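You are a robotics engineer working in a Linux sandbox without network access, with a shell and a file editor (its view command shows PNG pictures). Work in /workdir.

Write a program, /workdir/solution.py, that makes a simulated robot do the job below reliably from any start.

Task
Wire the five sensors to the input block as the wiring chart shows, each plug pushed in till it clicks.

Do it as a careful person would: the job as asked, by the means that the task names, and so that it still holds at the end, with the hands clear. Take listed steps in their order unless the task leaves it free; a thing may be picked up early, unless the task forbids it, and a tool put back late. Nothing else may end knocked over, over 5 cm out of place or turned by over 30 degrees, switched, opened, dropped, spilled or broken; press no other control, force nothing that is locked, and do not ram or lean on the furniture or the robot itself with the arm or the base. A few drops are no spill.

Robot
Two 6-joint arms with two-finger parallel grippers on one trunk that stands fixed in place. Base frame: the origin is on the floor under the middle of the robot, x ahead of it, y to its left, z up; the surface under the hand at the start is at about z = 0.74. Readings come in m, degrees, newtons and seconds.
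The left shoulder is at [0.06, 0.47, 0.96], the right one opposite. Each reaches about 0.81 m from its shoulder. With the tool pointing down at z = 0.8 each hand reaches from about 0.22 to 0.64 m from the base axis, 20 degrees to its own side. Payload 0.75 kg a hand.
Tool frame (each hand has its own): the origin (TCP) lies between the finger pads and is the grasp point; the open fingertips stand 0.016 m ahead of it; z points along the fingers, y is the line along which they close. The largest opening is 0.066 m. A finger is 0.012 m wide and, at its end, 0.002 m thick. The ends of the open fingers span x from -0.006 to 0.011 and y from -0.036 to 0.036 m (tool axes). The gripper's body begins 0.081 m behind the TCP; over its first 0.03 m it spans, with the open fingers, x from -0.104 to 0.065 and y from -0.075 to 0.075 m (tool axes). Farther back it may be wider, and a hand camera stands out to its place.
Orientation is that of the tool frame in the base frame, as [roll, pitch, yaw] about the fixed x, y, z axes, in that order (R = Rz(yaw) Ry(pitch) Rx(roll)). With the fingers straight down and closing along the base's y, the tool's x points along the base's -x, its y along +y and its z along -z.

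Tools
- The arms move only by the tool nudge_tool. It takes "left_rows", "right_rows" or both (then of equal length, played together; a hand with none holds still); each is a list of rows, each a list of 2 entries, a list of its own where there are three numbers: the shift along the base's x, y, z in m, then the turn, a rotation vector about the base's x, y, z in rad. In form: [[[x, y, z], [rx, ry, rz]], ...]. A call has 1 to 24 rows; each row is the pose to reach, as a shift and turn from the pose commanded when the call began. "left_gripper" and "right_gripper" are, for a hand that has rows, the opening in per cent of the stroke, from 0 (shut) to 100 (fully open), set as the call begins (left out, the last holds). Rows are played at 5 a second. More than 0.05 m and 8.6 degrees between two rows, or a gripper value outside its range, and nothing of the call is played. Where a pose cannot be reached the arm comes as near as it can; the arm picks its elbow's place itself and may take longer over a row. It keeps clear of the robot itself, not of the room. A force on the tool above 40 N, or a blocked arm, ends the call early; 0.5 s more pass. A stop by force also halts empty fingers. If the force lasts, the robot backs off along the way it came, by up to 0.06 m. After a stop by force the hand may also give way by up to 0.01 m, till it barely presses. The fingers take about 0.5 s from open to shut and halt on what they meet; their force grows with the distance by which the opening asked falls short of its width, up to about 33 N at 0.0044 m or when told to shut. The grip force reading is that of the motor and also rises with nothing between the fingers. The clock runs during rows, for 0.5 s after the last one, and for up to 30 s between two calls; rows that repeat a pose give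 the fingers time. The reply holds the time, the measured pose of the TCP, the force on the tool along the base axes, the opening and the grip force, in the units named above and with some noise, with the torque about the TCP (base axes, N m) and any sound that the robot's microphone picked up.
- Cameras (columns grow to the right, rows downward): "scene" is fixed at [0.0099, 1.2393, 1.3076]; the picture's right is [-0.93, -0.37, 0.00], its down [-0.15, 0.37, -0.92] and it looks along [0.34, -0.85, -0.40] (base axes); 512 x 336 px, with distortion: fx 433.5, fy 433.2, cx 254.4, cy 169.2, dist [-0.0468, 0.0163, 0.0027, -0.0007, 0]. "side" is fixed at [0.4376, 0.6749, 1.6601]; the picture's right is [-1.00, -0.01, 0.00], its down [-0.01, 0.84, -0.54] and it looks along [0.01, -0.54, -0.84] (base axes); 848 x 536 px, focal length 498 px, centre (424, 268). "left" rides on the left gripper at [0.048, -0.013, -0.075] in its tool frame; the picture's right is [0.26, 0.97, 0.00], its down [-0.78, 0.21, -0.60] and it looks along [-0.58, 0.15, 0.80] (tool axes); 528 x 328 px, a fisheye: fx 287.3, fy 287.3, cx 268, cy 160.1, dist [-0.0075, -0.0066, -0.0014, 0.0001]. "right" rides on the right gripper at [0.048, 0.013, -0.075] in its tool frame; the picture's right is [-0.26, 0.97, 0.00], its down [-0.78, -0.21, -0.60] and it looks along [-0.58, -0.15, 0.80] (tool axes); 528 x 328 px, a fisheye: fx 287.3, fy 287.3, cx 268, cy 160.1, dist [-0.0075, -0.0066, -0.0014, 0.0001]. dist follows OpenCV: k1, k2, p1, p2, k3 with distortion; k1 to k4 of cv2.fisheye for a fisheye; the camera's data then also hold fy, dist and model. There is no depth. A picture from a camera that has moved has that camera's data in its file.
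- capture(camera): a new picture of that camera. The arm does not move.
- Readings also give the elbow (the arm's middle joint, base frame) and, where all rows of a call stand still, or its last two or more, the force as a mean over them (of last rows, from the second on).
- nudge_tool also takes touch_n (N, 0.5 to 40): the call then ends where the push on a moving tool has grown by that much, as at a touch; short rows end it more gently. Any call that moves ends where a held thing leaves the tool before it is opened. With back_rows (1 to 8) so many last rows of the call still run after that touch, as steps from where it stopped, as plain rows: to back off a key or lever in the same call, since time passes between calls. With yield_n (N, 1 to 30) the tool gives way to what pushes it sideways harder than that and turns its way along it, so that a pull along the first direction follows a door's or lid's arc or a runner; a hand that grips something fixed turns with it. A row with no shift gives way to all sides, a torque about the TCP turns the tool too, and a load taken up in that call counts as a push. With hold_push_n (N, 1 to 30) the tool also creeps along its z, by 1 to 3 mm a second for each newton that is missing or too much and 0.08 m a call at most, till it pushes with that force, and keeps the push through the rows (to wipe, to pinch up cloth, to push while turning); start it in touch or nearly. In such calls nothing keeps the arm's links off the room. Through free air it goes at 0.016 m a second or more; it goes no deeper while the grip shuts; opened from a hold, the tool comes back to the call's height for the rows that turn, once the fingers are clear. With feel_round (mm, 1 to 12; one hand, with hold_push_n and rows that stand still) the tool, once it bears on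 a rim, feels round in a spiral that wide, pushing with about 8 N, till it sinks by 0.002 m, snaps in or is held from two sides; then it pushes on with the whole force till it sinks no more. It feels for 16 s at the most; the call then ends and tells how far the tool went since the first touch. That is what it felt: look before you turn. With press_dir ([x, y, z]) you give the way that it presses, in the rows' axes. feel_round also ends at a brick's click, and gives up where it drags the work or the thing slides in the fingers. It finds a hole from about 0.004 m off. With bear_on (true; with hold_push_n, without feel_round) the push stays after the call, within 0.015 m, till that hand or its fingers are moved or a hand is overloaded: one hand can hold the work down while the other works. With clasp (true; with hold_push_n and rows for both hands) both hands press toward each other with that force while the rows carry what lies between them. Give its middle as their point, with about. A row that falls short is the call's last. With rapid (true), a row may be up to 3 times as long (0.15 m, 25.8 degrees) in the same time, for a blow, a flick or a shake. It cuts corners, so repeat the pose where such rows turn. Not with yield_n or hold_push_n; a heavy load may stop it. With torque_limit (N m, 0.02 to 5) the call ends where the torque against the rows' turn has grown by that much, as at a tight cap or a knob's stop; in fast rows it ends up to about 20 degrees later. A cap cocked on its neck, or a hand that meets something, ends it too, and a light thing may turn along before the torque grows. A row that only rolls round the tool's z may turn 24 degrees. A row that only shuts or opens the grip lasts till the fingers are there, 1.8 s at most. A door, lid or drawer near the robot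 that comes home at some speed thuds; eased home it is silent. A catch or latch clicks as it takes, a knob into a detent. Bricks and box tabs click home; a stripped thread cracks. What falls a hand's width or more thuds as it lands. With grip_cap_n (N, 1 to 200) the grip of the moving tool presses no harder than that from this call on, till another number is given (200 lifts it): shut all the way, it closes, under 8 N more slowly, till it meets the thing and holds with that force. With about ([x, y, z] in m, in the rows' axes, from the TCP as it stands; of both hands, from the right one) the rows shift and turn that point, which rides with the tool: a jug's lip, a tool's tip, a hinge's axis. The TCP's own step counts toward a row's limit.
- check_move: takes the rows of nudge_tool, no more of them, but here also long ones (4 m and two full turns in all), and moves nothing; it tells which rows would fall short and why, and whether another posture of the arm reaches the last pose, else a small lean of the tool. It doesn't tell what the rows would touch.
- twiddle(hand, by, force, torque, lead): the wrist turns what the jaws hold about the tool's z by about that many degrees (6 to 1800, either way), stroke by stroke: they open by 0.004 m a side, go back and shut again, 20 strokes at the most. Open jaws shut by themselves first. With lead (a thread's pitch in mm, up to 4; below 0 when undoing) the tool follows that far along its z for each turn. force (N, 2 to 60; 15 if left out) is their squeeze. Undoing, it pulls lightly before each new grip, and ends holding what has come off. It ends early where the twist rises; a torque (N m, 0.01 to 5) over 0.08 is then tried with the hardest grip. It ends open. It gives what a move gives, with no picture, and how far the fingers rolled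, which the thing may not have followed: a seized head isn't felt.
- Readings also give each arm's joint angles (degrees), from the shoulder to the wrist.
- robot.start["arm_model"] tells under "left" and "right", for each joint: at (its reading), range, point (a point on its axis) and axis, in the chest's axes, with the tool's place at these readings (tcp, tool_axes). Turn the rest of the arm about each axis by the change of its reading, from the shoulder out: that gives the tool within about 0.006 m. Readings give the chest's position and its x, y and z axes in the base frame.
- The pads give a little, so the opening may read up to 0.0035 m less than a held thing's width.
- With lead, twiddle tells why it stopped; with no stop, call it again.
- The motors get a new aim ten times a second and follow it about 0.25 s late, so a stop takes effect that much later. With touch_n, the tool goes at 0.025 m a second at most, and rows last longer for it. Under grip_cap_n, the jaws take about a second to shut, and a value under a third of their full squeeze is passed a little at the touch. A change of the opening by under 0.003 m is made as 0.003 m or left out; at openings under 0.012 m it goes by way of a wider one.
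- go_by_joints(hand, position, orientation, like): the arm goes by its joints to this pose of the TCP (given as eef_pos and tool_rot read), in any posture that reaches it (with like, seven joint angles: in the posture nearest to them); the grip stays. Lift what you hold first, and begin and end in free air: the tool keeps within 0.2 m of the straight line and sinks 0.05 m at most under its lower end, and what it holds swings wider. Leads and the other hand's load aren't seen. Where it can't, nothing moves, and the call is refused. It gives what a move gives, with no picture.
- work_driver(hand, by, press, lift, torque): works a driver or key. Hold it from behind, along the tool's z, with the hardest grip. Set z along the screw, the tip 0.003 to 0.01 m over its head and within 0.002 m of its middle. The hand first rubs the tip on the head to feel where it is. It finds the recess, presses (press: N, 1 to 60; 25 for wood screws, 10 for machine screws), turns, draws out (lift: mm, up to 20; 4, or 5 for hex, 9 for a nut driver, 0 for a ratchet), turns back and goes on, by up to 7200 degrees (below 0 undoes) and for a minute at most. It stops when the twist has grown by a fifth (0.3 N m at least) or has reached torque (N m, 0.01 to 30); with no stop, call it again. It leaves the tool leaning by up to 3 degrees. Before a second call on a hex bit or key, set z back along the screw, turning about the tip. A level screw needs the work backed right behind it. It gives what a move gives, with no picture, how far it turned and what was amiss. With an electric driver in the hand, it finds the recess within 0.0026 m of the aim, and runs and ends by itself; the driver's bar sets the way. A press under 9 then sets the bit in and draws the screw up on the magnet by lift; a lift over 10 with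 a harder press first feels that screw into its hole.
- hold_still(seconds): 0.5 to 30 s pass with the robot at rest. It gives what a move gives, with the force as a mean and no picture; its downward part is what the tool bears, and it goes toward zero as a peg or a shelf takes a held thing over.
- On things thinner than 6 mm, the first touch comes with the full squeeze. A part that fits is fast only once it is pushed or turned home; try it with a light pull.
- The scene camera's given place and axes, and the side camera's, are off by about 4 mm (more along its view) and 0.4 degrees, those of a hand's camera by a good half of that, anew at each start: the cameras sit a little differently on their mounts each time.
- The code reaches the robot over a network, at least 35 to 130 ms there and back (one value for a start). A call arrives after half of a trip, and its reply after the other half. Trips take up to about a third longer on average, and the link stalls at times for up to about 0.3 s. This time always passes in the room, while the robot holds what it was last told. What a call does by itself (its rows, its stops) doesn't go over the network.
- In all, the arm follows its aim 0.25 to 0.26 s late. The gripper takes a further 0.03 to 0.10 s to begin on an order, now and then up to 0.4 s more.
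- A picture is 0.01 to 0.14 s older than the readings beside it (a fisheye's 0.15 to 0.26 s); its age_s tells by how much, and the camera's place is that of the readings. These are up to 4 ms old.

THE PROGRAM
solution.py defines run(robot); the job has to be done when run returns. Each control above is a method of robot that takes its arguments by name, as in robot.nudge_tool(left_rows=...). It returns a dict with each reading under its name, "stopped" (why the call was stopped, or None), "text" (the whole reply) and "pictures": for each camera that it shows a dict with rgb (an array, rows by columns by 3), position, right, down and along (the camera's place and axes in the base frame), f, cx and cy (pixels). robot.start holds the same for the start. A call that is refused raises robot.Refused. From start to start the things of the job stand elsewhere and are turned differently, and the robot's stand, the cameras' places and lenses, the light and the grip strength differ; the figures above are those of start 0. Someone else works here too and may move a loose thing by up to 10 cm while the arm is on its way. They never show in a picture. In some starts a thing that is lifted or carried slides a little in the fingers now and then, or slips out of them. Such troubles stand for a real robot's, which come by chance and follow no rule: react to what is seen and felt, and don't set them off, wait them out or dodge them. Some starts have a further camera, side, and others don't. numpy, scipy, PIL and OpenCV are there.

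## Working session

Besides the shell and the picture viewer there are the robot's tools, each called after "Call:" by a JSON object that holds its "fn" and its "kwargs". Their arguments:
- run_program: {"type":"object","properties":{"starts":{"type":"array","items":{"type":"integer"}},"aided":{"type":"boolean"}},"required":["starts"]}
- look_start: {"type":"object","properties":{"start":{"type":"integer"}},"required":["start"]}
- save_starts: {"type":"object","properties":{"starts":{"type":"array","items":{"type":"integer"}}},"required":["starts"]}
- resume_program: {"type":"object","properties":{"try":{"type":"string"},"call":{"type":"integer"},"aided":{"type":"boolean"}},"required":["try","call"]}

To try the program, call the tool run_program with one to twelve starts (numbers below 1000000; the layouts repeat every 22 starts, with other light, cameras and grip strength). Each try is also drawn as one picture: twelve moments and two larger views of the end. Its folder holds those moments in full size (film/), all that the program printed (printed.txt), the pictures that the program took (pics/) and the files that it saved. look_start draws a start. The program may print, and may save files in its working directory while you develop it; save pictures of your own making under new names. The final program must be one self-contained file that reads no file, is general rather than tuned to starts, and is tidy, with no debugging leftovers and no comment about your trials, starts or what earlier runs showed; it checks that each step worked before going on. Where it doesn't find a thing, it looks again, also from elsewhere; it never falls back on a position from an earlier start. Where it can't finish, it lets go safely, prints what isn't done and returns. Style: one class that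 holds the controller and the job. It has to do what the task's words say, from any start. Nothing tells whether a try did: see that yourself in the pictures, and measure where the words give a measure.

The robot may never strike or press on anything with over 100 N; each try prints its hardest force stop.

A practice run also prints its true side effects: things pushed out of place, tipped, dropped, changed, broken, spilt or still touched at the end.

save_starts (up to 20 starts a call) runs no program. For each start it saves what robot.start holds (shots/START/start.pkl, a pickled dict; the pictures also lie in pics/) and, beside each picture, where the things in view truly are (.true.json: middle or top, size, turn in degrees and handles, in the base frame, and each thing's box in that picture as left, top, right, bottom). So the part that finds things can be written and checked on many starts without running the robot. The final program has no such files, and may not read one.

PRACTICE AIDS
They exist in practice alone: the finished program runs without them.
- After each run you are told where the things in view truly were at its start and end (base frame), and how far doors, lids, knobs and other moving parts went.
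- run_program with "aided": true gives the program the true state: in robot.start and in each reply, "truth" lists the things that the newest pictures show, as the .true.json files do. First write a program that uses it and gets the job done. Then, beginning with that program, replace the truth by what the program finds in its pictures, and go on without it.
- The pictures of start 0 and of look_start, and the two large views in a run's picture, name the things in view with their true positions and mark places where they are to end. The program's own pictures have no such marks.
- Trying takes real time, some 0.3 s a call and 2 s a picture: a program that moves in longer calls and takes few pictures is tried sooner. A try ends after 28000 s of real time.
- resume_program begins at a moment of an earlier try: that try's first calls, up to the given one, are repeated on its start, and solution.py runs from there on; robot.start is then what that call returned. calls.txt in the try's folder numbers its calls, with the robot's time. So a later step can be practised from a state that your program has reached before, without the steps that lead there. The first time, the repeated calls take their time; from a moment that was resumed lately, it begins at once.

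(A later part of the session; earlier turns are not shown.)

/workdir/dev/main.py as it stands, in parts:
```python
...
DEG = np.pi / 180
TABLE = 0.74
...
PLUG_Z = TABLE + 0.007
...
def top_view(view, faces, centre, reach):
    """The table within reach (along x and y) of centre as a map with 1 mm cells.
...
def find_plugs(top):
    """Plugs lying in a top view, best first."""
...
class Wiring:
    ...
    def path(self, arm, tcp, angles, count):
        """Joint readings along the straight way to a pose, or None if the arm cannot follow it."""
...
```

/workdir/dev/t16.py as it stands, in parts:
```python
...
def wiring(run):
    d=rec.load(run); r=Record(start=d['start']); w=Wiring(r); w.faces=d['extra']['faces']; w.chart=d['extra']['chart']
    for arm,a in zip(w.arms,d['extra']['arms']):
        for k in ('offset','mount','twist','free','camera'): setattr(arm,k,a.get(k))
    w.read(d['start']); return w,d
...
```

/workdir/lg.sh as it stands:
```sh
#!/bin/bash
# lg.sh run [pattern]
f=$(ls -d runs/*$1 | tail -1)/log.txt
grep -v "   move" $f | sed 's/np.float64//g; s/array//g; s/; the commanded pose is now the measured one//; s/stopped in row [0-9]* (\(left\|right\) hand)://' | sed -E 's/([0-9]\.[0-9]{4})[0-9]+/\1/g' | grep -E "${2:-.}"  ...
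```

```bash
cd /workdir; sed -n 930,1360p dev/main.py
```

```text
            if roll is not None:
                prices[tilt] = (roll / (35 * DEG)) ** 2 + ((tilt - TILTS[0]) / (25 * DEG)) ** 2
        if not prices:
            raise RuntimeError(f'a socket of the {arm.device} is out of reach')
        arm.prices = {tilt: min(prices.get(tilt, np.inf) - min(prices.values()), 3 + abs(tilt)) for tilt in TILTS}

    def plan_grasp(self, arm, plug):
        """The cheapest way to take a plug, if possible with the hand tilted as its socket needs."""
        leans = sorted((arm.prices[tilt] + (roll / (16 * DEG)) ** 2 + (roll / (22 * DEG)) ** 8, tilt, roll)
                       for tilt, roll in product(TILTS, np.array([0, 6, -6, 12, -12, 18, -18, 24, -24]) * DEG))
        for way in sorted((straddling(plug), raking(plug)), key=lambda way: way.cost):
            hindrance = way.cost + 2 * sum(apart(plug, missed) < 0.005 for missed in self.missed)
            point = plug.place + way.along * heading(plug.yaw) + way.shift * heading(plug.yaw + np.pi / 2)
            for (price, tilt, roll), width in product(leans, (way.opening, min(way.opening, 0.019))):
                angles, run = (plug.yaw, tilt, roll), way.run * heading(plug.yaw)
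                axes = attitude(*angles)
                depth = (PLUG_Z - TABLE + ((hand_points(width)[:12] - TIP) @ axes.T)[:, 2].min()) / -axes[2, 2]
                tcp, up = point - axes @ (TIP - [0, 0, depth]), axes[:, 2] / axes[2, 2]
                if (depth > (0.0022 if width > 0.019 else 0.0012)
                        and all(self.clear(tcp + shift, angles, width) for shift in (0, run))
                        and all(self.reachable(arm, tcp + shift, angles) for shift in (0, run + 0.07 * up))):
                    return Record(hindrance=hindrance, price=price, tcp=tcp, up=up, run=run, angles=angles,
                                  opening=width)
        return Record(hindrance=np.inf, price=np.inf)

    def grip(self, arm, opening):
        self.follow([(arm, [arm.q] * 2)], **{arm.name + '_gripper': 100 * opening / STROKE})

    def held_place(self, arm):
        return arm.tcp + arm.axes @ arm.held.place

    def held_ends(self, arm, view):
        view.tag, view.held, view.gap = 'held', arm.held, arm.gap  # dev
        return plug_ends(view, self.held_place(arm), arm.axes @ arm.held.axis)[0]

    def gauge(self, arm, plug):
        """Measure how the gripped plug sits in the fingers; where its dark part looks too long, its pin is raised."""
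        view, tilt = self.look(arm), self.angles(arm)[1]
        axis, _, up = attitude(0, tilt, 0)
        arm.held = Record(place=arm.axes.T @ (plug.place - arm.tcp) * [1, 0, 1], tilt=tilt, axis=axis)
        rear, front = self.held_ends(arm, view)
        print('  place', (arm.axes.T @ (plug.place - arm.tcp) * 1e3).round(1), 'ends', (np.r_[rear, front] * 1e3).round(1))  # dev
        arm.held.place += np.clip(np.median([rear, front, 0]), -0.003, 0.003) * axis
        arm.held.place += np.clip(front - rear - 0.0005, 0, 0.003) * up
        arm.held.ends = self.held_ends(arm, view)

    def firm(self, arm):
        """Whether the plug still sits in the fingers as it was taken; a lead may hide one of its ends."""
        slide = self.held_ends(arm, self.look(arm)) - arm.held.ends
        print('firm', arm.name, (slide * 1e3).round(1), arm.gap)  # dev
        return GRIP_GAPS[0] < arm.gap < GRIP_GAPS[1] and np.abs(slide).min() < 0.001

    def finger_height(self, arm):
        return (arm.tcp + hand_points(arm.gap)[:12] @ arm.axes.T)[:, 2].min() - TABLE

    def descend(self, arm, plan):
        """Bring the open fingers down on the table about a plug; False where they stop on something."""
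        free = max(arm.force[2], 2)

        def lower(shift, rise, slack, pace):
            for _ in range(3):
                self.move((arm, plan.tcp + shift + rise * plan.up, plan.angles), pace=pace, touch_n=20)
                height = arm.tcp[2] - plan.tcp[2]
                if _: print('  deeper', _, rise, ((arm.tcp - plan.tcp - shift) * 1e3).round(1), round(arm.force[2] - free), arm.gap)  # dev
                if height < rise + slack or arm.force[2] > free + 6:
                    break
            return height < rise + max(slack, 0.0055 - rise, 0.0035)

        stages = ((0.033, 0.006, 0.7), (0.015, 0.0035, 0.3), (0.005, 0.0035, 0.25))
        if not all(lower(plan.run, *stage) for stage in stages):
            return False
        if plan.run.any():
            lower(plan.run, 0.0015, 0.0015, 0.25)
            self.grip(arm, plan.opening)
            for part in (0.5, 0.1):
                lower(part * plan.run, 0.0015, 0.0015, 0.2)
        return lower(0, -0.0005, 0.0018, 0.25)

    def pick(self, arm, plug, limit=np.inf):
        """Take a plug by its body and draw it off the table and the device, if its hindrance is under limit."""
        seen = self.look_closely(arm, plug)
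        plan = seen and self.plan_grasp(arm, seen)
        print('pick', arm.name, seen and (seen.place.round(4), round(seen.yaw / DEG), round(seen.score, 2)), plan and (round(plan.hindrance, 2), round(plan.price, 2), plan.price < 99 and (np.degrees(plan.angles).round(), plan.opening, round(np.linalg.norm(plan.run), 3))))  # dev
        self.missed.append(plug)
        if not (plan and plan.hindrance < limit and self.travel(
                (arm, plan.tcp + plan.run + 0.07 * plan.up, plan.angles), 0.002 if plan.run.any() else plan.opening)):
            return False
        if self.descend(arm, plan):
            height = self.finger_height(arm)  # dev
            self.grip(arm, 0)
            print('  lowest', round(height, 4), 'gap', arm.gap, np.round(self.reply[arm.name + '_ft_force']))  # dev
        if not GRIP_GAPS[0] < arm.gap < GRIP_GAPS[1]:
            print('MISSED', arm.name, arm.gap)  # dev
            self.let_go(arm)
            return False
        self.gauge(arm, seen)
        arm.others, arm.stray, self.missed = [loose for loose in arm.plugs if loose is not plug], None, self.missed[:-1]
        if self.other(arm).held:
            self.move(self.shift_goal(self.other(arm), [0, arm.side * 0.02, 0]), pace=0.5)
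        self.move(self.shift_goal(arm, 0.018 * plan.up), pace=0.5, **{arm.name + '_gripper': 0})
        if self.standoff(arm) < 0.07:
            self.move(self.draw_goal(arm, [self.standoff(arm) - 0.075, 0, 0]), pace=0.4)
        return True

    def let_go(self, arm):
        """Open the fingers a little and draw them off the plug."""
        arm.held = None
        self.grip(arm, 0.024)
        self.move(self.shift_goal(arm, -0.035 * arm.axes[:, 2]), pace=0.5)

    def ease(self, arm, plug):
        """A cost that is low for a plug that is free now, but that wired leads will cover or push off the table."""
        plan, back = self.plan_grasp(arm, plug), self.face(arm)[0] - plug.place[0]
        return (5 * np.hypot(back / 0.27, self.outward(arm, plug.place) / 0.38) - 60 * max(0, back - 0.21)
                - 150 * max(0, 0.05 - back) + 0.6 * plan.hindrance + 0.15 * plan.price + 3 * (1 - plug.score))

    def take_first_end(self):
        """Take a plug of any loose lead."""
        self.left.stray = self.right.stray = None
        self.survey(*self.arms)
        offers = [(arm, plug) for arm in self.arms for plug in arm.plugs]
        if not offers:
            raise LookupError('no loose plug was found')
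        self.pick(*min(offers, key=lambda offer: self.ease(*offer)))

    def take_other_end(self, arm):
        """Take the free plug of the lead that the other hand holds or has plugged in."""
        other = self.other(arm)
        if arm.stray is not None:
            plug = self.find_stray(arm)
            print('stray', arm.name, arm.stray.round(3), plug and plug.place.round(3))  # dev
            if not plug and not other.held:
                raise LookupError(f'a plug for the {arm.device} was not found')
            if (plug and self.pick(arm, plug)) or not other.held:
                return
            y = (plug.place if plug else arm.stray)[1] + other.side * (LEAD_SPAN - 0.07)
            self.carry(self.outward_goal(other, np.array([self.face(other)[0] - 0.12, y, PLUG_Z + 0.018])))
            arm.stray = None
            self.survey(arm)
        plug, across = arm.plugs[0] if len(arm.plugs) == 1 == len(SENSORS) - len(arm.filled) else None, 0
        for turn, limit in enumerate((1.5, 2.5, 4.5, 6.5, 9)):
            if turn or not plug:
                plug = self.find_partner(arm, across)
            if plug and self.plan_grasp(arm, plug).hindrance < limit:
                if any(self.pick(arm, plug, limit + extra) for extra in (1, 3)):
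                    return
            if self.outward(other, self.held_place(other)) > 0.5:
                break
            back = np.clip(0.26 - self.face(arm)[0] + plug.place[0], 0.08, 0.2) if plug else 0.13
            across = np.clip(self.standoff(other) - back, -TUG, TUG)
        self.put_down(other)
        self.missed.append(Record(place=other.stray))

    # ------------------------------------------------------------ carrying plugs

    def standoff(self, arm):
        return self.face(arm)[0] - self.held_place(arm)[0]

    def shift_goal(self, arm, shift):
        return arm, arm.tcp + shift, self.angles(arm)

    @staticmethod
    def carry_goal(arm, held, place, yaw, roll):
        """The goal that puts a plug, held that way, level at a place."""
        angles = (yaw, held.tilt, roll)
        return arm, place - attitude(*angles) @ held.place, angles

    def draw_goal(self, arm, shift):
        """The goal that shifts the held plug, rolled about its axis where the arm cannot follow otherwise."""
        goal = self.shift_goal(arm, shift)
        rolled = (self.carry_goal(arm, arm.held, self.held_place(arm) + shift, goal[2][0], roll * DEG) for roll in ROLLS)
        return goal if self.path(*goal, 2) else self.first_free(rolled, 0.024) or goal

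    def outward_goal(self, arm, place):
        """A goal that puts the held plug at a place, pointing away from the other hand."""
        goals = [self.carry_goal(arm, arm.held, place, arm.side * 90 * DEG, roll * DEG) for roll in ROLLS]
        return self.first_free(goals, 0.024) or goals[0]

    def carry(self, *goals, **options):
        """Carry the held plugs to their goals, high enough to pass over those that are plugged in."""
        self.move(*[self.shift_goal(arm, [min(0, self.standoff(arm) - 0.05), -arm.side * 0.01,
                                          CARRY_Z - self.held_place(arm)[2]]) for arm, _, _ in goals], pace=0.6)
        above = [(arm, np.r_[tcp[:2], CARRY_Z - (attitude(*angles) @ arm.held.place)[2]], angles)
                 for arm, tcp, angles in goals]
        return self.move(*above, pace=0.8, **options) and self.move(*goals, pace=0.6, **options)

    def on_one_lead(self):
        """False where the hands can draw the held plugs farther apart than a lead is long."""
        between = lambda: self.held_place(self.left) - self.held_place(self.right)
        span = np.linalg.norm(between())
        stretch = between() * ((LEAD_SPAN + 0.04) / span - 1)
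        for share in (0.5, 1, 0):
            shifts = ((self.left, share * stretch), (self.right, (share - 1) * stretch))
            goals = [self.shift_goal(*shift) for shift in shifts]
            if span > LEAD_SPAN - 0.09 and all(self.first_free([goal], 0.024) for goal in goals):
                print('  before', round(span, 4), share, self.left.force.round(), self.right.force.round())  # dev
                self.move(*goals, pace=0.5, touch_n=26)
                span = np.linalg.norm(between())
                print('stretch', round(span, 4), self.left.force.round(), self.right.force.round(), (self.reply['stopped'] or '')[:70])  # dev
                self.move(*[self.shift_goal(arm, -shift) for arm, shift in shifts], pace=0.6)
                break
        return span < LEAD_SPAN + 0.022

    def put_down(self, arm):
        """Set the held plug on the table below it."""
        arm.stray = np.r_[self.held_place(arm)[:2], PLUG_Z]
        sink = min(self.held_place(arm)[2] - PLUG_Z, self.finger_height(arm)) - 0.002
        self.move(self.shift_goal(arm, [0, 0, -sink]), pace=0.4, touch_n=20)
        self.let_go(arm)

    def lay_down(self, arm):
        """Lay the held plug where it can be taken anew, with its lead so straight that it stays there."""
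        other = self.other(arm)
        if other.slot in other.filled:
            outs = [LEAD_SPAN - 0.13 - self.outward(other, self.mouth(other, other.slot))]
        else:
            outs = [0.33, 0.39, 0.45]

        def cost(place):
            spot = Record(place=place, yaw=arm.side * 90 * DEG, score=1, top=arm.table)
            bare = read_map(arm.table, arm.table.tones[..., 1] * arm.table.seen, [*place[:2], spot.yaw],
                            *grid(0.03, 0.016, 0.002))
            plan = self.plan_grasp(arm, spot)
            return plan.hindrance + plan.price + 15 * (1 - bare.mean()) + 3 * self.outward(arm, place)

        place = min((np.array([self.face(arm)[0] - back, self.middle() + arm.side * out, PLUG_Z])
                     for back in np.arange(0.08, 0.19, 0.015) for out in outs), key=cost) + [0, 0, 0.018]
        print('LAY DOWN', arm.name, place.round(3))  # dev
        goals = [self.outward_goal(arm, place)]
        if other.held:
            goals.append(self.outward_goal(other, place + [0, other.side * (LEAD_SPAN - 0.05), 0]))
        self.carry(*goals, touch_n=28)
        self.put_down(arm)

    # ------------------------------------------------------------ plugging in

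    def socket_roll(self, arm, held, most=55):
        """The least roll with which a plug held that way can be pushed into the arm's socket, or None."""
        yaw = self.face(arm)[2]
        seat = self.mouth(arm, arm.slot) - SEATED * heading(yaw)
        for roll in -arm.side * np.arange(0, most + 1 if held.tilt > 5 * DEG else 0, 3) * DEG:
            _, tcp, angles = self.carry_goal(arm, held, seat, yaw, roll)
            if self.clear(tcp, angles, 0.024, 0.002) and self.reachable(arm, tcp + 0.005 * heading(yaw), angles):
                return roll
        return None

    def socket_goal(self, arm, out, miss=(0, 0)):
        """The goal that holds the plug's middle that far before the arm's socket, and to its right and above it."""
        place = on_face(self.face(arm), SLOTS[arm.device][arm.slot] + miss[0], miss[1], -out)
        return self.carry_goal(arm, arm.held, place, self.face(arm)[2], arm.held.roll)

    def socket_offset(self, arm):
        """How far the held plug's middle is to the right of its socket, above it and before it."""
        offset, yaw = self.held_place(arm) - self.mouth(arm, arm.slot), self.face(arm)[2]
        return np.array([offset @ heading(yaw - np.pi / 2), offset[2], -offset @ heading(yaw)])

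    @staticmethod
    def best_aim(arm):
        """Where beside a socket's measured middle the pin is likeliest to enter, going by this arm's tries."""
        spots = np.dstack(grid(0.004, 0.004, 0.00025)).reshape(-1, 2)
        near = lambda spot, spread: np.exp(-0.5 * np.sum((spots - spot) ** 2, 1) / spread ** 2)
        belief = near(0, 0.0014)
        for spot, entered, held in arm.tries:
            blame = 0.9 if held is arm.held else 0.5
            belief *= 0.3 + 0.7 * near(spot, 0.0015) if entered else 1 - blame * near(spot, 0.0014)
        return spots[belief.argmax()]

    def push(self, arm):
        """Steer the plug into its socket and push ever harder till it clicks; a plug on the rim is not forced.

        Gives 'click', 'rim', or 'stuck' where the hand went on past the rim without a click.
        """
        yaw, miss, clicks = self.face(arm)[2], self.best_aim(arm), self.clicks

        def joints(out):
            way = self.path(*self.socket_goal(arm, out, miss), 2)
            return way[-1] if way else arm.q

        jacobian = forward(arm.model, joints(0.02) + arm.offset)[2]
        give, drags = jacobian[:3].T / STIFFNESS[:, None], []
        lead = np.clip(np.linalg.solve(jacobian, np.r_[heading(yaw), 0, 0, 0]) / 0.5, -1, 1) * DEAD_BAND
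        for out in (0.033, 0.0305, 0.028):
            self.aim(arm, joints(out) + lead, 2)
            lead += 0.55 * np.clip(joints(out) - arm.q, -0.5 * DEG, 0.5 * DEG)
            drags.append(arm.force)
            self.note(arm, out)  # dev
        entry, drag = self.socket_offset(arm), min(drags, key=lambda force: force @ heading(yaw))

        def press(force):
            """Push along the socket, and as little aside as keeps the arm's sag in bounds. Gives the force missing."""
            thrusts = [force * heading(yaw) + aside * heading(yaw + np.pi / 2) for aside in sorted(range(-20, 21), key=abs)]
            thrust = min(thrusts, key=lambda thrust: max(np.linalg.norm(jacobian[:3] @ give @ thrust), MOST_SAG))
            out = np.clip(self.socket_offset(arm)[2] - 0.0015, 0.012, 0.022)
            self.aim(arm, joints(out) + lead + give @ thrust, 3)
            self.note(arm, force, thrust.round(), (drag - arm.force).round())  # dev
            return thrust - (drag - arm.force)

        for forces in ((0, 5, 10, 14, 17, 20, 23, 26, 29, 32), (10, 20, 34), (10, 20, 38)):
            for force in forces:
                missing = press(force)
                on_rim = self.socket_offset(arm)[2] > RIM
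                if self.clicks > clicks or self.reply['stopped'] or (force >= 14 and on_rim):
                    break
                if force >= 10 and not on_rim:
                    lead += 0.4 * give @ np.clip(missing, -8, 8)
            if self.clicks > clicks or on_rim:
                break
        if self.clicks > clicks:
            press(12)
        self.aim(arm, arm.q, 2)
        result = 'click' if self.clicks > clicks else 'stuck' if self.socket_offset(arm)[2] < RIM - 0.003 else 'rim'
        if result != 'stuck':
            arm.tries.append((entry[:2], result == 'click', arm.held))
        print('try', arm.name, (miss * 1e3).round(1), (entry * 1e3).round(1), result, round(self.socket_offset(arm)[2], 4), force)  # dev
        return result

    def note(self, arm, step, *more):  # dev
        print('push', arm.name, arm.slot, step, (self.reply['stopped'] or '')[30:60], self.reply.get('heard') or '', ((self.held_place(arm) - self.mouth(arm, arm.slot)) * 1e3).round(1), np.degrees(self.angles(arm) - self.socket_goal(arm, 0)[2]).round(1), np.round(arm.force), *more)  # dev
  # dev
    def push_home(self, arm):
        """Push the held plug into its socket, aiming a little aside where it does not go in."""
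        for _ in range(4):
            result = self.push(arm)
            if result == 'click':
                return True
            print('NO CLICK', arm.name, result)  # dev
            for out in (0.05, 0.037):
                self.move(self.socket_goal(arm, out), pace=0.3)
            if result == 'stuck' or not self.firm(arm):
                break
        return False

    def plug_in(self, arms):
        """Bring the held plugs to their sockets and push them home, or lay down one that is badly held."""
        for arm in arms:
            arm.held.roll = self.socket_roll(arm, arm.held)
            if arm.held.roll is None:
                return self.lay_down(arm)
        if not self.carry(*[self.socket_goal(arm, 0.048) for arm in arms]):
            return self.put_down(next((arm for arm in arms if arm.name in str(self.reply['stopped'])), arms[0]))
        self.move(*[self.socket_goal(arm, 0.037) for arm in arms], pace=0.3)
        for arm in arms:
            if not self.firm(arm):
                return self.lay_down(arm)
        for arm in arms:
            if not self.push_home(arm):
                return self.lay_down(arm)
            arm.filled.append(arm.slot)
            self.let_go(arm)

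    def recheck(self, arm):
        """Look at the arm's sockets, and strike off those whose plugs have come out again."""
        goals = [self.face_goal(arm, u, 0.08, 0.08, 0) for u in (-0.085, 0, 0.085)]
        views = [self.look(arm) for goal in goals if goal and self.travel(goal, STROKE)]
        print('recheck', arm.name, [[round(float(lead_contrast(view, self.face(arm), u)), 2) for u in SLOTS[arm.device]] for view in views])  # dev
        for slot in list(arm.filled):
            contrasts = [lead_contrast(view, self.face(arm), SLOTS[arm.device][slot]) for view in views]
            if 0 < max(contrasts, default=0) < 1.2:
                arm.filled.remove(slot)
                arm.stray, arm.others = self.mouth(arm, slot), []
        self.travel(self.rest(arm))

    # ------------------------------------------------------------ the job

    def wire(self, sensor, socket):
        """Connect a sensor and an input with one lead; the next step follows from what the hands hold."""
        self.left.slot, self.right.slot, self.missed = sensor, socket, []
        trouble = 'the lead could not be taken and plugged in'
        for _ in range(20):
            busy = [arm for arm in self.arms if arm.slot not in arm.filled]
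            empty = [arm for arm in busy if not arm.held]
            if not busy:
                return
            for arm in busy:
                self.price_tilts(arm)
            try:
                if len(empty) == 2:
                    self.take_first_end()
                elif empty:
                    self.take_other_end(*empty)
                elif len(busy) == 1 or len(self.left.filled) == len(SENSORS) - 1 or self.on_one_lead():
                    self.plug_in(busy)
                else:
                    print('TROUBLE two leads')  # dev
                    for arm in busy:
                        self.put_down(arm)
            except RuntimeError as error:
                trouble = error
                print('TROUBLE', error)  # dev
        raise RuntimeError(trouble)

    def withdraw(self):
        """Set down what the hands still hold and take them clear of the work."""
        for arm in self.arms:
            with suppress(RuntimeError, self.robot.Refused):
                if arm.held:
                    self.put_down(arm)
        for arm in self.arms:
            with suppress(RuntimeError, self.robot.Refused):
                if len(self.faces) == 2:
                    self.travel(self.rest(arm), STROKE)

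    def work(self):
        """Wire the leads in the order of the inputs, so that no seated plug is in the way of the leaning hand."""
        inputs = [None] * len(SENSORS)
        try:
            self.find_devices()
            inputs = self.study_chart()
            for _ in range(3):
                for sensor in np.argsort(inputs):
                    print('=====', list(SENSORS)[sensor], inputs[sensor] + 1)  # dev
                    self.wire(sensor, inputs[sensor])
                for arm in self.arms:
                    self.recheck(arm)
                if all(len(arm.filled) == len(SENSORS) for arm in self.arms):
                    break
        except Exception as error:
            import traceback; traceback.print_exc()  # dev
            print(f'Stopped: {error}.')
        self.withdraw()
        for sensor, name in enumerate(SENSORS):
            if sensor not in self.left.filled or inputs[sensor] not in self.right.filled:
                print(f'Not wired: {name}.')


def run(robot):
    Wiring(robot).work()
```

```bash
cd /workdir; cat dev/t34.py; cat dev/t33.py; cat dev/t16.py; cat show.py; python3 dev/t33.py 022 023 2>&1 | tail -30
```

```text
import sys; sys.path.insert(0,'dev')
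from t16 import *
w,d=wiring(sys.argv[1]); tiles=[]
for v in d['views']:
    if v.call in map(int,sys.argv[2].split(',')):
        c=np.array(eval(sys.argv[3])+(PLUG_Z,))
        top=top_view(v,w.faces,c,(0.12,0.14))
        ps=find_plugs(top); print(v.call,v.arm,np.median(v.rgb[v.free>0],0),[(p.place[:2].round(3).tolist(),round(p.yaw/DEG),round(p.score,2)) for p in ps])
        u,vv=grid(0.12,0.14,CELL); rgb,_=sample(v,v.rgb,np.dstack([c[0]+u,c[1]-vv,0*u+PLUG_Z]))
        g=lambda a:np.dstack([a]*3)*220
        tiles.append(np.hstack([rgb,g(top.tones[...,0])*top.seen[...,None],g(top.tones[...,1])*top.seen[...,None],g(top.table*1.)]))
cv2.imwrite('v/a.png',np.clip(np.vstack(tiles),0,255).astype(np.uint8)[...,::-1])
import sys,glob,pickle; sys.path.insert(0,'dev')
import numpy as np, rec, cv2
for run in sorted(sum([glob.glob(f'runs/{b}*') for b in sys.argv[1:]],[])):
    d=rec.load(run); o=[]
    for a in ('left','right'):
        f=[(v.rgb[v.free>0][:,1]>=252).mean() for v in d['views'] if v.arm==a and v.call>35 and getattr(v,'tag','')!='held']
        o.append('%.2f/%.2f'%(np.median(f),max(f)))
    print(run[5:].replace('_start','-'),*o,end=' | ')
import sys,pickle; sys.path.insert(0,'dev'); sys.path.insert(0,'.')
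import main; from main import *; import rec
def wiring(run):
    d=rec.load(run); r=Record(start=d['start']); w=Wiring(r); w.faces=d['extra']['faces']; w.chart=d['extra']['chart']
    for arm,a in zip(w.arms,d['extra']['arms']):
        for k in ('offset','mount','twist','free','camera'): setattr(arm,k,a.get(k))
    w.read(d['start']); return w,d
if __name__=='__main__':
  w,d=wiring(sys.argv[1]); arm=w.right; arm.slot=int(sys.argv[2]); print(w.faces,w.chart,np.degrees(arm.offset).round(1))
  model=arm.model; span=np.linalg.norm(model.points[[1,4]]-model.points[2],axis=1).sum(); print(span, model.points.round(3), model.tcp, np.degrees(model.low), np.degrees(model.high))
  for tilt in range(10,65,5):
    line=''
    for roll in range(10,70,5):
        held=Record(place=TIP-[0,0,0.006]+0.004*attitude(0,tilt*DEG,0)[0],tilt=tilt*DEG)
        _,tcp,an=w.carry_goal(arm,held,w.mouth(arm,arm.slot)-[SEATED,0,0],w.face(arm)[2],roll*DEG)
        t=tcp+[0.008,0,0]; wrist=t+attitude(*an)@model.axes.T@(model.points[4]-model.tcp)
        way=w.path(Record(model=model,q=model.q,offset=0,tcp=model.tcp,axes=model.axes),t,an,5)
        line+=f" {'c' if w.clear(tcp,an,0.024,0.002) else '-'}{(span-np.linalg.norm(wrist-model.points[1]))*1e3:4.0f}/{way[-1][4]/DEG if way else 0:3.0f}"
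    print(tilt,line)
import sys; sys.path.insert(0,'dev')
import rec,numpy as np
from mont import mont
# show.py run:call,call,a-b ...  [c=cols] [s=scale] [z=crop]
ims=[];lab=[];cols=3;sc=1;crop=0
for a in sys.argv[1:]:
    if a.startswith('c='): cols=int(a[2:]); continue
    if a.startswith('s='): sc=float(a[2:]); continue
    if a.startswith('z='): crop=1; continue
    run,sel=a.split(':'); d=rec.load(run)
    for t in sel.split(','):
        lo,hi=(t.split('-')+[t])[:2]
        for v in d['views']:
            if int(lo)<=v.call<=int(hi): ims.append(v.rgb[::-1,::-1,::-1].astype(np.uint8)); lab.append(f'{run}:{v.call}{v.arm[0]}')
if crop: ims=[i[90:,150:380] for i in ims]
mont(ims,cols,'v/a.png',sc,lab)
Traceback (most recent call last):
  File "/workdir/dev/t33.py", line 4, in <module>
    d=rec.load(run); o=[]
  File "/workdir/dev/rec.py", line 37, in load
    d=pickle.load(open(run+'/rec.pkl','rb')); d['run']=run; d['arms']={a['name']:R(**a) for a in d['extra']['arms']}; d['views']=[]
                  ~~~~^^^^^^^^^^^^^^^^^^^^^
FileNotFoundError: [Errno 2] No such file or directory: 'runs/022_start133/rec.pkl'
```

```bash
cd /workdir; ./lg.sh 023_start218 "survey|close|pick|=====|tug" 260
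```

```text
[35] ===== AIR 1
[51] survey left [(0.459, 0.528, 94, (0.94)), (0.418, 0.465, 89, (0.93)), (0.502, 0.413, 72, (0.92)), (0.392, 0.394, 91, (0.92)), (0.538, 0.357, 82, (0.91))]
[51] survey right [(0.383, -0.278, -90, (0.8)), (0.491, -0.181, -47, (0.76)), (0.537, -0.223, -88, (0.76)), (0.442, -0.293, -83, (0.75)), (0.498, -0.141, -79, (0.71))]
[53]   close left 0.91 [(([0.5374, 0.3596]), 83, (0.95))]
[53] pick left (([0.5374, 0.3596, 0.747 ]), 83, (0.95)) (0.0, (1.47), (([ 83.,  10., -18.]), 0.019, (0.0)))
[76] survey right [(0.537, -0.224, -89, (0.81)), (0.492, -0.183, -56, (0.79)), (0.439, -0.283, -97, (0.79)), (0.498, -0.14, -79, (0.76)), (0.382, -0.279, -90, (0.74))]
[76] tug [((0.01), (0.673))]
[89] survey right [(0.383, -0.279, -90, (0.78)), (0.537, -0.225, -89, (0.77)), (0.493, -0.183, -57, (0.76)), (0.443, -0.252, -100, (0.75)), (0.498, -0.141, -79, (0.72))]
[89] tug [((0.0306), (0.671))]
[91]   close right 0.75 [(([ 0.4439, -0.2506]), -100, (0.79))]
[91] pick right (([ 0.4439, -0.2506,  0.747 ]), -100, (0.79)) ((0.34), (0.0), (([-100.,   17.,    0.]), (0.024), (0.0)))
[132] ===== BEAM 2
[148] survey left [(0.459, 0.529, 94, (0.94)), (0.418, 0.465, 89, (0.93)), (0.501, 0.427, 76, (0.93)), (0.391, 0.394, 91, (0.91))]
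[148] survey right [(0.537, -0.225, -90, (0.75)), (0.382, -0.279, -90, (0.71)), (0.502, -0.188, -76, (0.71)), (0.5, -0.142, -73, (0.66))]
[150]   close right 0.75 [(([ 0.5369, -0.2249]), -91, (0.86))]
[150] pick right (([ 0.5369, -0.2249,  0.747 ]), -91, (0.86)) (0.0, (0.14), (([-91.,  17.,   6.]), (0.024), (0.0)))
[165] survey left [(0.46, 0.528, 94, (0.94)), (0.419, 0.465, 89, (0.93)), (0.391, 0.394, 91, (0.92)), (0.493, 0.407, 81, (0.92))]
[165] tug [((0.0204), (0.656))]
[167]   close left 0.92 [(([0.4919, 0.4083]), 81, (0.94))]
[167] pick left (([0.4919, 0.4083, 0.747 ]), 81, (0.94)) (0.0, (0.0), (([81., 10.,  0.]), (0.0232), (0.0)))
[207] ===== SPEED 3
[223] survey left [(0.458, 0.527, 93, (0.94)), (0.417, 0.464, 89, (0.93)), (0.392, 0.393, 91, (0.92))]
[223] survey right [(0.505, -0.192, -73, (0.76)), (0.383, -0.279, -90, (0.74)), (0.498, -0.14, -79, (0.68))]
[225]   close left 0.92 [(([0.3913, 0.3943]), 91, (0.94))]
[225] pick left (([0.3913, 0.3943, 0.747 ]), 91, (0.94)) (0.0, (0.0), (([91., 10.,  0.]), (0.024), (0.0)))
[246] survey right [(0.382, -0.251, -90, (0.77)), (0.503, -0.191, -75, (0.72)), (0.498, -0.141, -80, (0.68))]
[246] tug [((0.0279), (0.673))]
[248]   close right 0.77 [(([ 0.3829, -0.2507]), -90, (0.74))]
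[248] pick right (([ 0.3829, -0.2507,  0.747 ]), -90, (0.74)) ((0.4), (0.0), (([-90.,  10.,   0.]), 0.024, (0.038)))
[290] ===== GUARD 4
[306] survey left [(0.459, 0.528, 93, (0.94)), (0.418, 0.466, 89, (0.93))]
[306] survey right [(0.504, -0.191, -76, (0.71)), (0.5, -0.142, -73, (0.68))]
[308]   close right 0.68 []
[310]   close right 0.68 []
[310] pick right None None
[326] survey left [(0.459, 0.529, 93, (0.94)), (0.418, 0.465, 89, (0.93))]
[326] survey right [(0.503, -0.191, -75, (0.71)), (0.5, -0.142, -72, (0.69))]
[328]   close left 0.93 [(([0.4175, 0.4653]), 89, (0.94))]
[328] pick left (([0.4175, 0.4653, 0.747 ]), 89, (0.94)) ((0.0), (0.0), (([89., 10.,  0.]), (0.024), (0.0)))
[349] survey right [(0.495, -0.178, -82, (0.7))]
[349] tug [((0.0135), (0.672)), ((-0.0352), (0.672))]
[351]   close right 0.7 [(([ 0.4956, -0.1772]), -81, (0.77))]
[351] pick right (([ 0.4956, -0.1772,  0.747 ]), -81, (0.77)) ((0.4), (0.0), (([-81.,  10.,   0.]), 0.024, (0.038)))
[396] ===== DISC 6
[404] survey left [(0.459, 0.534, 95, (0.94))]
[404] survey right [(0.503, -0.13, -76, (0.79))]
[406]   close right 0.79 [(([ 0.5019, -0.131 ]), -78, (0.75))]
[406] pick right (([ 0.5019, -0.131 ,  0.747 ]), -78, (0.75)) ((0.4), (0.57), (([-78.,  10.,  12.]), 0.019, (0.038)))
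[420]   close left 0.94 []
[422]   close left 0.94 []
[422] pick left None None
[424]   close left 0.94 []
[426]   close left 0.94 []
[426] pick left None None
[431] survey left [(0.461, 0.533, 88, (0.94))]
[431] tug []
[436] survey left [(0.46, 0.504, 85, (0.93))]
[436] tug [((0.0295), (0.672))]
[438]   close left 0.93 [(([0.4593, 0.5035]), 85, (0.94))]
[438] pick left (([0.4593, 0.5035, 0.747 ]), 85, (0.94)) ((0.0), (0.0), (([85., 10.,  0.]), (0.024), (0.0)))
[495] survey right [(0.383, -0.228, -90, (0.73))]
[497]   close right 0.73 [(([ 0.3835, -0.2289]), -90, (0.75))]
[497] pick right (([ 0.3835, -0.2289,  0.747 ]), -90, (0.75)) ((0.4), (0.0), (([-90.,  10.,   0.]), 0.024, (0.038)))
```

```bash
cd /workdir; python3 dev/t34.py 023_start218 495,497,310,308 "(0.44,-0.2)"; python3 dev/t33.py 023 020 021 019 2>&1 | tail
```

```text
308 right [255. 255. 247.] [([0.503, -0.192], -75, np.float64(0.94)), ([0.498, -0.142], -79, np.float64(0.86))]
310 right [255. 255. 253.] [([0.504, -0.192], -74, np.float64(0.94)), ([0.499, -0.141], -79, np.float64(0.86))]
495 right [255. 255. 254.] [([0.385, -0.216], 85, np.float64(0.86))]
497 right [255. 255. 251.] [([0.384, -0.229], -89, np.float64(0.93))]
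019-52 0.00/0.07 0.07/0.25 | 019-54 0.08/0.41 0.00/0.08 | 019-55 0.01/0.05 0.00/0.01 | 019-56 0.00/0.14 0.00/0.10 | 019-59 0.01/0.12 0.14/0.30 | 019-60 0.00/0.00 0.05/0.17 | 019-61 0.00/0.01 0.00/0.00 | 019-63 0.00/0.01 0.00/0.00 | 019-64 0.03/0.11 0.05/0.25 | 020-56 0.00/0.09 0.00/0.11 | 020-6 0.02/0.10 0.04/0.33 | 021-110 0.00/0.00 0.00/0.08 | 021-111 0.01/0.02 0.00/0.03 | 021-112 0.00/0.07 0.00/0.02 | 021-113 0.00/0.03 0.01/0.13 | 021-114 0.00/0.02 0.00/0.08 | 021-115 0.00/0.00 0.06/0.13 | 021-116 0.00/0.00 0.01/0.09 | 021-117 0.00/0.04 0.00/0.03 | 021-119 0.01/0.09 0.00/0.01 | 021-123 0.00/0.03 0.00/0.06 | 023-133 0.00/0.04 0.02/0.26 | 023-205 0.02/0.17 0.00/0.02 | 023-209 0.00/0.01 0.00/0.00 | 023-210 0.00/0.00 0.03/0.12 | 023-211 0.00/0.12 0.01/0.03 | 023-212 0.01/0.08 0.00/0.00 | 023-213 0.00/0.02 0.00/0.11 | 023-214 0.01/0.04 0.00/0.02 | 023-215 0.02/0.28 0.00/0.10 | 023-216 0.02/0.17 0.00/0.12 | 023-217 0.00/0.01 0.00/0.11 | 023-218 0.01/0.04 0.74/0.83 | 
```

View /workdir/v/a.png

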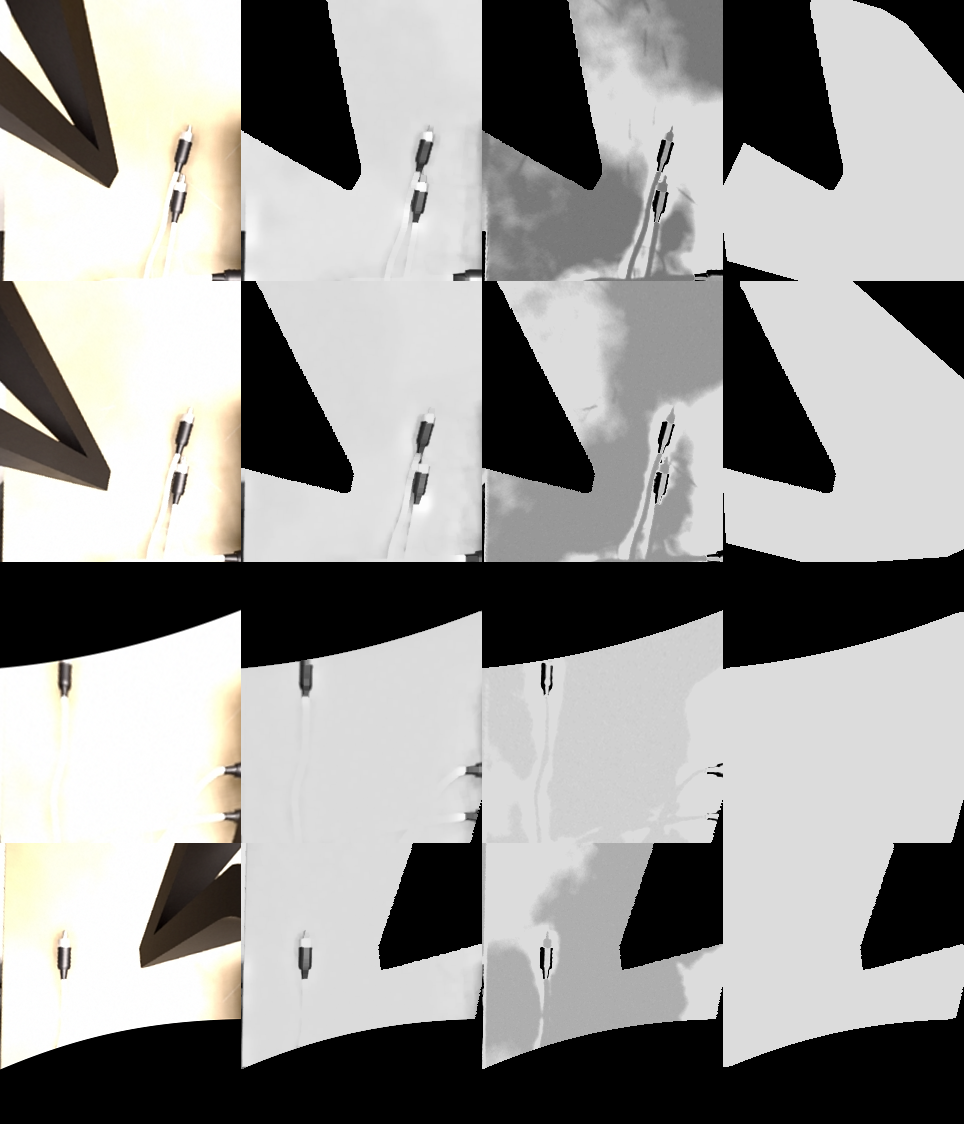

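```bash
cd /workdir; cat dev/rec.py; cat > dev/t35.py <<'EOF'
import sys; sys.path.insert(0,'dev')
from t16 import *
w,d=wiring(sys.argv[1]); name=sys.argv[2]
for v in d['views']:
    if v.arm==name and v.call>35 and getattr(v,'tag','')!='held':
        ray=v.axes[:,2]
        if ray[2]>-0.8: continue
        c=v.place+ray*(PLUG_Z-v.place[2])/ray[2]
        top=top_view(v,w.faces,c,(0.17,0.22))
        ps=find_plugs(top); print(v.call,round(v.place[2]-TABLE,2),round(top.washed,2),[(*p.place[:2].round(3).tolist(),round(p.yaw/DEG),round(float(p.score),2)) for p in ps])
EOF
python3 dev/t35.py 023_start218 right
```

```text
"""Record / replay wrappers for development."""
import pickle, numpy as np, cv2, glob, traceback, time
def slim(r):
    r=dict(r); r['pictures']={c:dict(p,rgb=cv2.imencode('.png',p['rgb'])[1]) for c,p in (r.get('pictures') or {}).items()}; return r
class Rec:
    def __init__(s,robot): s.robot=robot; s.start=robot.start; s.Refused=robot.Refused; s.log=[]
    def __getattr__(s,name):
        def call(**kw):
            try: r=getattr(s.robot,name)(**kw)
            except s.Refused as e:
                s.log.append((name,kw,str(e))); print('REFUSED',name,e); raise
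            s.log.append((name,kw,slim(r))); return r
        return call
    def save(s,extra=None): pickle.dump(dict(start=slim(s.start),log=s.log,extra=extra),open('rec.pkl','wb'))
class End(BaseException): pass
class Replay:
    class Refused(Exception): pass
    def __init__(s,run,stop=None):
        s.run=run; d=pickle.load(open(run+'/rec.pkl','rb')); s.start=d['start']; s.log=d['log']; s.extra=d['extra']; s.i=0; s.stop=stop or len(s.log)
    def __getattr__(s,name):
        def call(**kw):
            while s.i<s.stop and s.log[s.i][0]!=name:
                if name!='capture': return s.last
                s.i+=1
            if s.i>=s.stop: raise End()
            n,k,r=s.log[s.i]; s.i+=1
            if isinstance(r,str): raise s.Refused(r)
            r=dict(r); r['pictures']={c:dict(p,rgb=cv2.imdecode(p['rgb'],1)) for c,p in r['pictures'].items()}
            if name!='capture': s.last=r
            return r
        return call

def load(run):
    "recorded run -> dict with views (Records with rgb, free)"
    from types import SimpleNamespace as R
    if not run.startswith('runs'): run=sorted(glob.glob('runs/'+(run if '_' in run else '*_start'+run)))[-1]
    d=pickle.load(open(run+'/rec.pkl','rb')); d['run']=run; d['arms']={a['name']:R(**a) for a in d['extra']['arms']}; d['views']=[]
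    for i,n,v in d['extra']['views']:
        r=d['log'][i-1][2]
        d['views'].append(R(call=i,arm=n,truth=r.get('truth'),rgb=cv2.imdecode(r['pictures'][n]['rgb'],1).astype(np.float32),free=d['arms'][n].free,**v))
    return d
39 0.36 0.86 [(0.382, -0.279, -89, 0.95), (0.492, -0.181, -48, 0.95), (0.442, -0.294, -83, 0.92), (0.499, -0.141, -79, 0.91), (0.534, -0.226, -81, 0.75), (0.313, -0.147, -1, 0.67)]
43 0.36 0.93 [(0.537, -0.224, -88, 0.95), (0.491, -0.181, -47, 0.95), (0.442, -0.294, -83, 0.94), (0.498, -0.141, -79, 0.92), (0.382, -0.281, -106, 0.8)]
45 0.36 0.9 [(0.493, -0.183, -47, 0.94), (0.537, -0.225, -88, 0.93), (0.5, -0.143, -78, 0.93), (0.383, -0.281, -89, 0.91), (0.443, -0.296, -81, 0.9)]
47 0.37 0.91 [(0.441, -0.292, -82, 0.91), (0.537, -0.222, -88, 0.91), (0.382, -0.278, -90, 0.9), (0.314, -0.24, -6, 0.71)]
49 0.36 0.79 [(0.383, -0.279, -89, 0.91), (0.443, -0.294, -83, 0.9)]
51 0.35 0.88 [(0.493, -0.182, -47, 0.94), (0.5, -0.142, -78, 0.93), (0.276, -0.061, -41, 0.67)]
66 0.37 0.87 [(0.493, -0.183, -57, 0.95), (0.382, -0.279, -89, 0.94), (0.439, -0.283, -96, 0.92), (0.499, -0.141, -79, 0.92), (0.533, -0.226, -87, 0.75), (0.314, -0.149, -8, 0.68)]
68 0.36 0.92 [(0.537, -0.225, -89, 0.95), (0.44, -0.283, -96, 0.95), (0.492, -0.183, -56, 0.94), (0.498, -0.141, -79, 0.92), (0.383, -0.282, -107, 0.77)]
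70 0.36 0.89 [(0.495, -0.184, -56, 0.93), (0.5, -0.142, -78, 0.93), (0.537, -0.226, -88, 0.93), (0.383, -0.28, -89, 0.92), (0.439, -0.284, -95, 0.91)]
72 0.37 0.92 [(0.536, -0.222, -90, 0.91), (0.382, -0.277, -89, 0.91), (0.439, -0.281, -96, 0.91), (0.315, -0.24, -8, 0.69)]
74 0.36 0.78 [(0.382, -0.28, -89, 0.91), (0.439, -0.284, -96, 0.9)]
76 0.35 0.91 [(0.494, -0.184, -56, 0.94), (0.499, -0.142, -78, 0.93), (0.277, -0.062, -40, 0.68)]
79 0.37 0.86 [(0.493, -0.183, -57, 0.95), (0.382, -0.279, -89, 0.94), (0.443, -0.253, -99, 0.94), (0.499, -0.141, -79, 0.92), (0.536, -0.225, -83, 0.86)]
81 0.36 0.93 [(0.537, -0.225, -89, 0.95), (0.492, -0.183, -56, 0.95), (0.443, -0.254, -98, 0.94), (0.498, -0.141, -79, 0.92), (0.383, -0.282, -107, 0.74)]
83 0.37 0.88 [(0.495, -0.184, -57, 0.94), (0.537, -0.226, -89, 0.93), (0.499, -0.142, -78, 0.92), (0.383, -0.28, -88, 0.92), (0.443, -0.253, -98, 0.92), (0.314, 0.038, -32, 0.66)]
85 0.37 0.91 [(0.382, -0.278, -90, 0.91), (0.443, -0.251, -99, 0.91), (0.537, -0.222, -90, 0.9), (0.315, -0.24, -6, 0.68)]
87 0.36 0.76 [(0.382, -0.279, -87, 0.9), (0.443, -0.252, -99, 0.9)]
89 0.35 0.91 [(0.495, -0.182, -57, 0.94), (0.5, -0.141, -78, 0.93), (0.279, -0.062, -40, 0.68), (0.31, 0.073, 100, 0.65), (0.313, -0.058, -96, 0.65)]
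91 0.23 0.78 [(0.383, -0.278, -89, 0.93), (0.444, -0.251, -99, 0.92), (0.537, -0.224, -89, 0.81)]
136 0.37 0.88 [(0.382, -0.279, -90, 0.94), (0.502, -0.188, -76, 0.92), (0.536, -0.225, -88, 0.9), (0.499, -0.14, -74, 0.83), (0.313, -0.144, 0, 0.67)]
140 0.36 0.94 [(0.537, -0.226, -91, 0.95), (0.502, -0.189, -76, 0.92), (0.499, -0.14, -74, 0.83), (0.382, -0.283, -104, 0.76)]
142 0.36 0.89 [(0.537, -0.227, -91, 0.93), (0.383, -0.28, -89, 0.92), (0.503, -0.19, -75, 0.92), (0.5, -0.142, -73, 0.84), (0.557, 0.013, 74, 0.66)]
144 0.37 0.92 [(0.537, -0.223, -92, 0.93), (0.382, -0.278, -89, 0.91), (0.315, -0.241, -8, 0.73)]
146 0.36 0.76 [(0.383, -0.279, -88, 0.9)]
148 0.35 0.89 [(0.504, -0.189, -75, 0.91), (0.5, -0.141, -74, 0.83), (0.278, -0.061, -40, 0.7)]
150 0.23 0.93 [(0.537, -0.225, -91, 0.94), (0.502, -0.187, -76, 0.89), (0.503, -0.139, -49, 0.66)]
211 0.37 0.88 [(0.382, -0.279, -89, 0.94), (0.503, -0.191, -75, 0.91), (0.498, -0.141, -78, 0.86)]
215 0.36 0.94 [(0.503, -0.191, -76, 0.94), (0.498, -0.14, -79, 0.88), (0.382, -0.283, -106, 0.78)]
217 0.37 0.86 [(0.505, -0.192, -74, 0.93), (0.383, -0.28, -89, 0.92), (0.5, -0.142, -73, 0.87), (0.556, 0.009, -112, 0.65)]
219 0.37 0.92 [(0.382, -0.278, -90, 0.92), (0.315, -0.241, -8, 0.69)]
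221 0.36 0.8 [(0.382, -0.28, -88, 0.91)]
223 0.35 0.92 [(0.504, -0.192, -75, 0.93), (0.499, -0.142, -73, 0.88), (0.28, -0.062, -38, 0.68)]
236 0.37 0.89 [(0.383, -0.253, -92, 0.93), (0.504, -0.191, -75, 0.92), (0.499, -0.14, -79, 0.86), (0.314, -0.148, -11, 0.65)]
238 0.36 0.95 [(0.503, -0.191, -75, 0.92), (0.498, -0.141, -79, 0.88)]
240 0.36 0.88 [(0.383, -0.254, -91, 0.93), (0.504, -0.192, -75, 0.92), (0.5, -0.142, -73, 0.88), (0.313, 0.037, -32, 0.66)]
242 0.37 0.91 [(0.382, -0.251, -91, 0.91), (0.506, -0.189, -20, 0.66)]
244 0.36 0.8 [(0.382, -0.253, -90, 0.9)]
246 0.35 0.9 [(0.504, -0.192, -74, 0.91), (0.5, -0.142, -73, 0.86), (0.277, -0.062, -39, 0.69)]
248 0.23 0.8 [(0.383, -0.251, -91, 0.92)]
294 0.37 0.89 [(0.504, -0.191, -74, 0.91), (0.498, -0.14, -79, 0.86)]
298 0.36 0.95 [(0.504, -0.191, -75, 0.93), (0.499, -0.14, -79, 0.88)]
300 0.37 0.9 [(0.504, -0.193, -74, 0.92), (0.5, -0.142, -73, 0.88)]
302 0.37 0.92 []
304 0.36 0.78 []
306 0.35 0.91 [(0.505, -0.193, -74, 0.93), (0.5, -0.142, -73, 0.88), (0.279, -0.064, -40, 0.68)]
308 0.23 0.88 [(0.504, -0.192, -74, 0.94), (0.498, -0.142, -79, 0.86)]
310 0.25 0.92 [(0.504, -0.192, -74, 0.94), (0.499, -0.141, -79, 0.87)]
314 0.37 0.88 [(0.504, -0.191, -75, 0.92), (0.499, -0.14, -79, 0.88), (0.314, -0.149, -8, 0.7)]
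318 0.36 0.95 [(0.503, -0.191, -76, 0.93), (0.498, -0.141, -78, 0.89)]
320 0.36 0.91 [(0.505, -0.193, -75, 0.92), (0.5, -0.143, -73, 0.88)]
322 0.37 0.92 []
324 0.36 0.77 []
326 0.36 0.9 [(0.505, -0.192, -74, 0.93), (0.5, -0.142, -73, 0.88), (0.278, -0.061, -41, 0.69)]
339 0.37 0.88 [(0.496, -0.178, -84, 0.84), (0.5, -0.135, -69, 0.73)]
341 0.36 0.95 [(0.495, -0.178, -82, 0.9), (0.499, -0.135, -70, 0.77)]
343 0.36 0.9 [(0.497, -0.18, -82, 0.85), (0.501, -0.138, -69, 0.79), (0.314, 0.036, -31, 0.65)]
345 0.37 0.93 [(0.315, -0.24, -7, 0.68)]
347 0.36 0.77 []
349 0.35 0.91 [(0.496, -0.178, -82, 0.86), (0.5, -0.136, -68, 0.79), (0.278, -0.062, -40, 0.69)]
351 0.23 0.93 [(0.495, -0.177, -83, 0.88), (0.495, -0.121, 114, 0.73)]
400 0.37 0.85 [(0.503, -0.13, -76, 0.92)]
404 0.36 0.93 [(0.502, -0.13, -76, 0.89), (0.538, -0.107, 165, 0.71)]
406 0.23 0.66 [(0.502, -0.132, -78, 0.76), (0.538, -0.066, 161, 0.67), (0.54, -0.121, -153, 0.66)]
485 0.36 0.88 [(0.384, -0.23, -89, 0.94), (0.314, -0.149, -13, 0.68), (0.549, -0.109, 114, 0.67)]
487 0.36 0.95 [(0.537, -0.106, 163, 0.72)]
489 0.37 0.91 [(0.385, -0.231, -88, 0.93)]
491 0.37 0.92 [(0.383, -0.229, -88, 0.91), (0.315, -0.24, -7, 0.68)]
493 0.36 0.75 [(0.384, -0.231, -88, 0.9)]
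495 0.36 0.91 [(0.277, -0.061, -40, 0.69), (0.552, -0.134, -101, 0.67)]
497 0.23 0.8 [(0.384, -0.229, -89, 0.92)]
```

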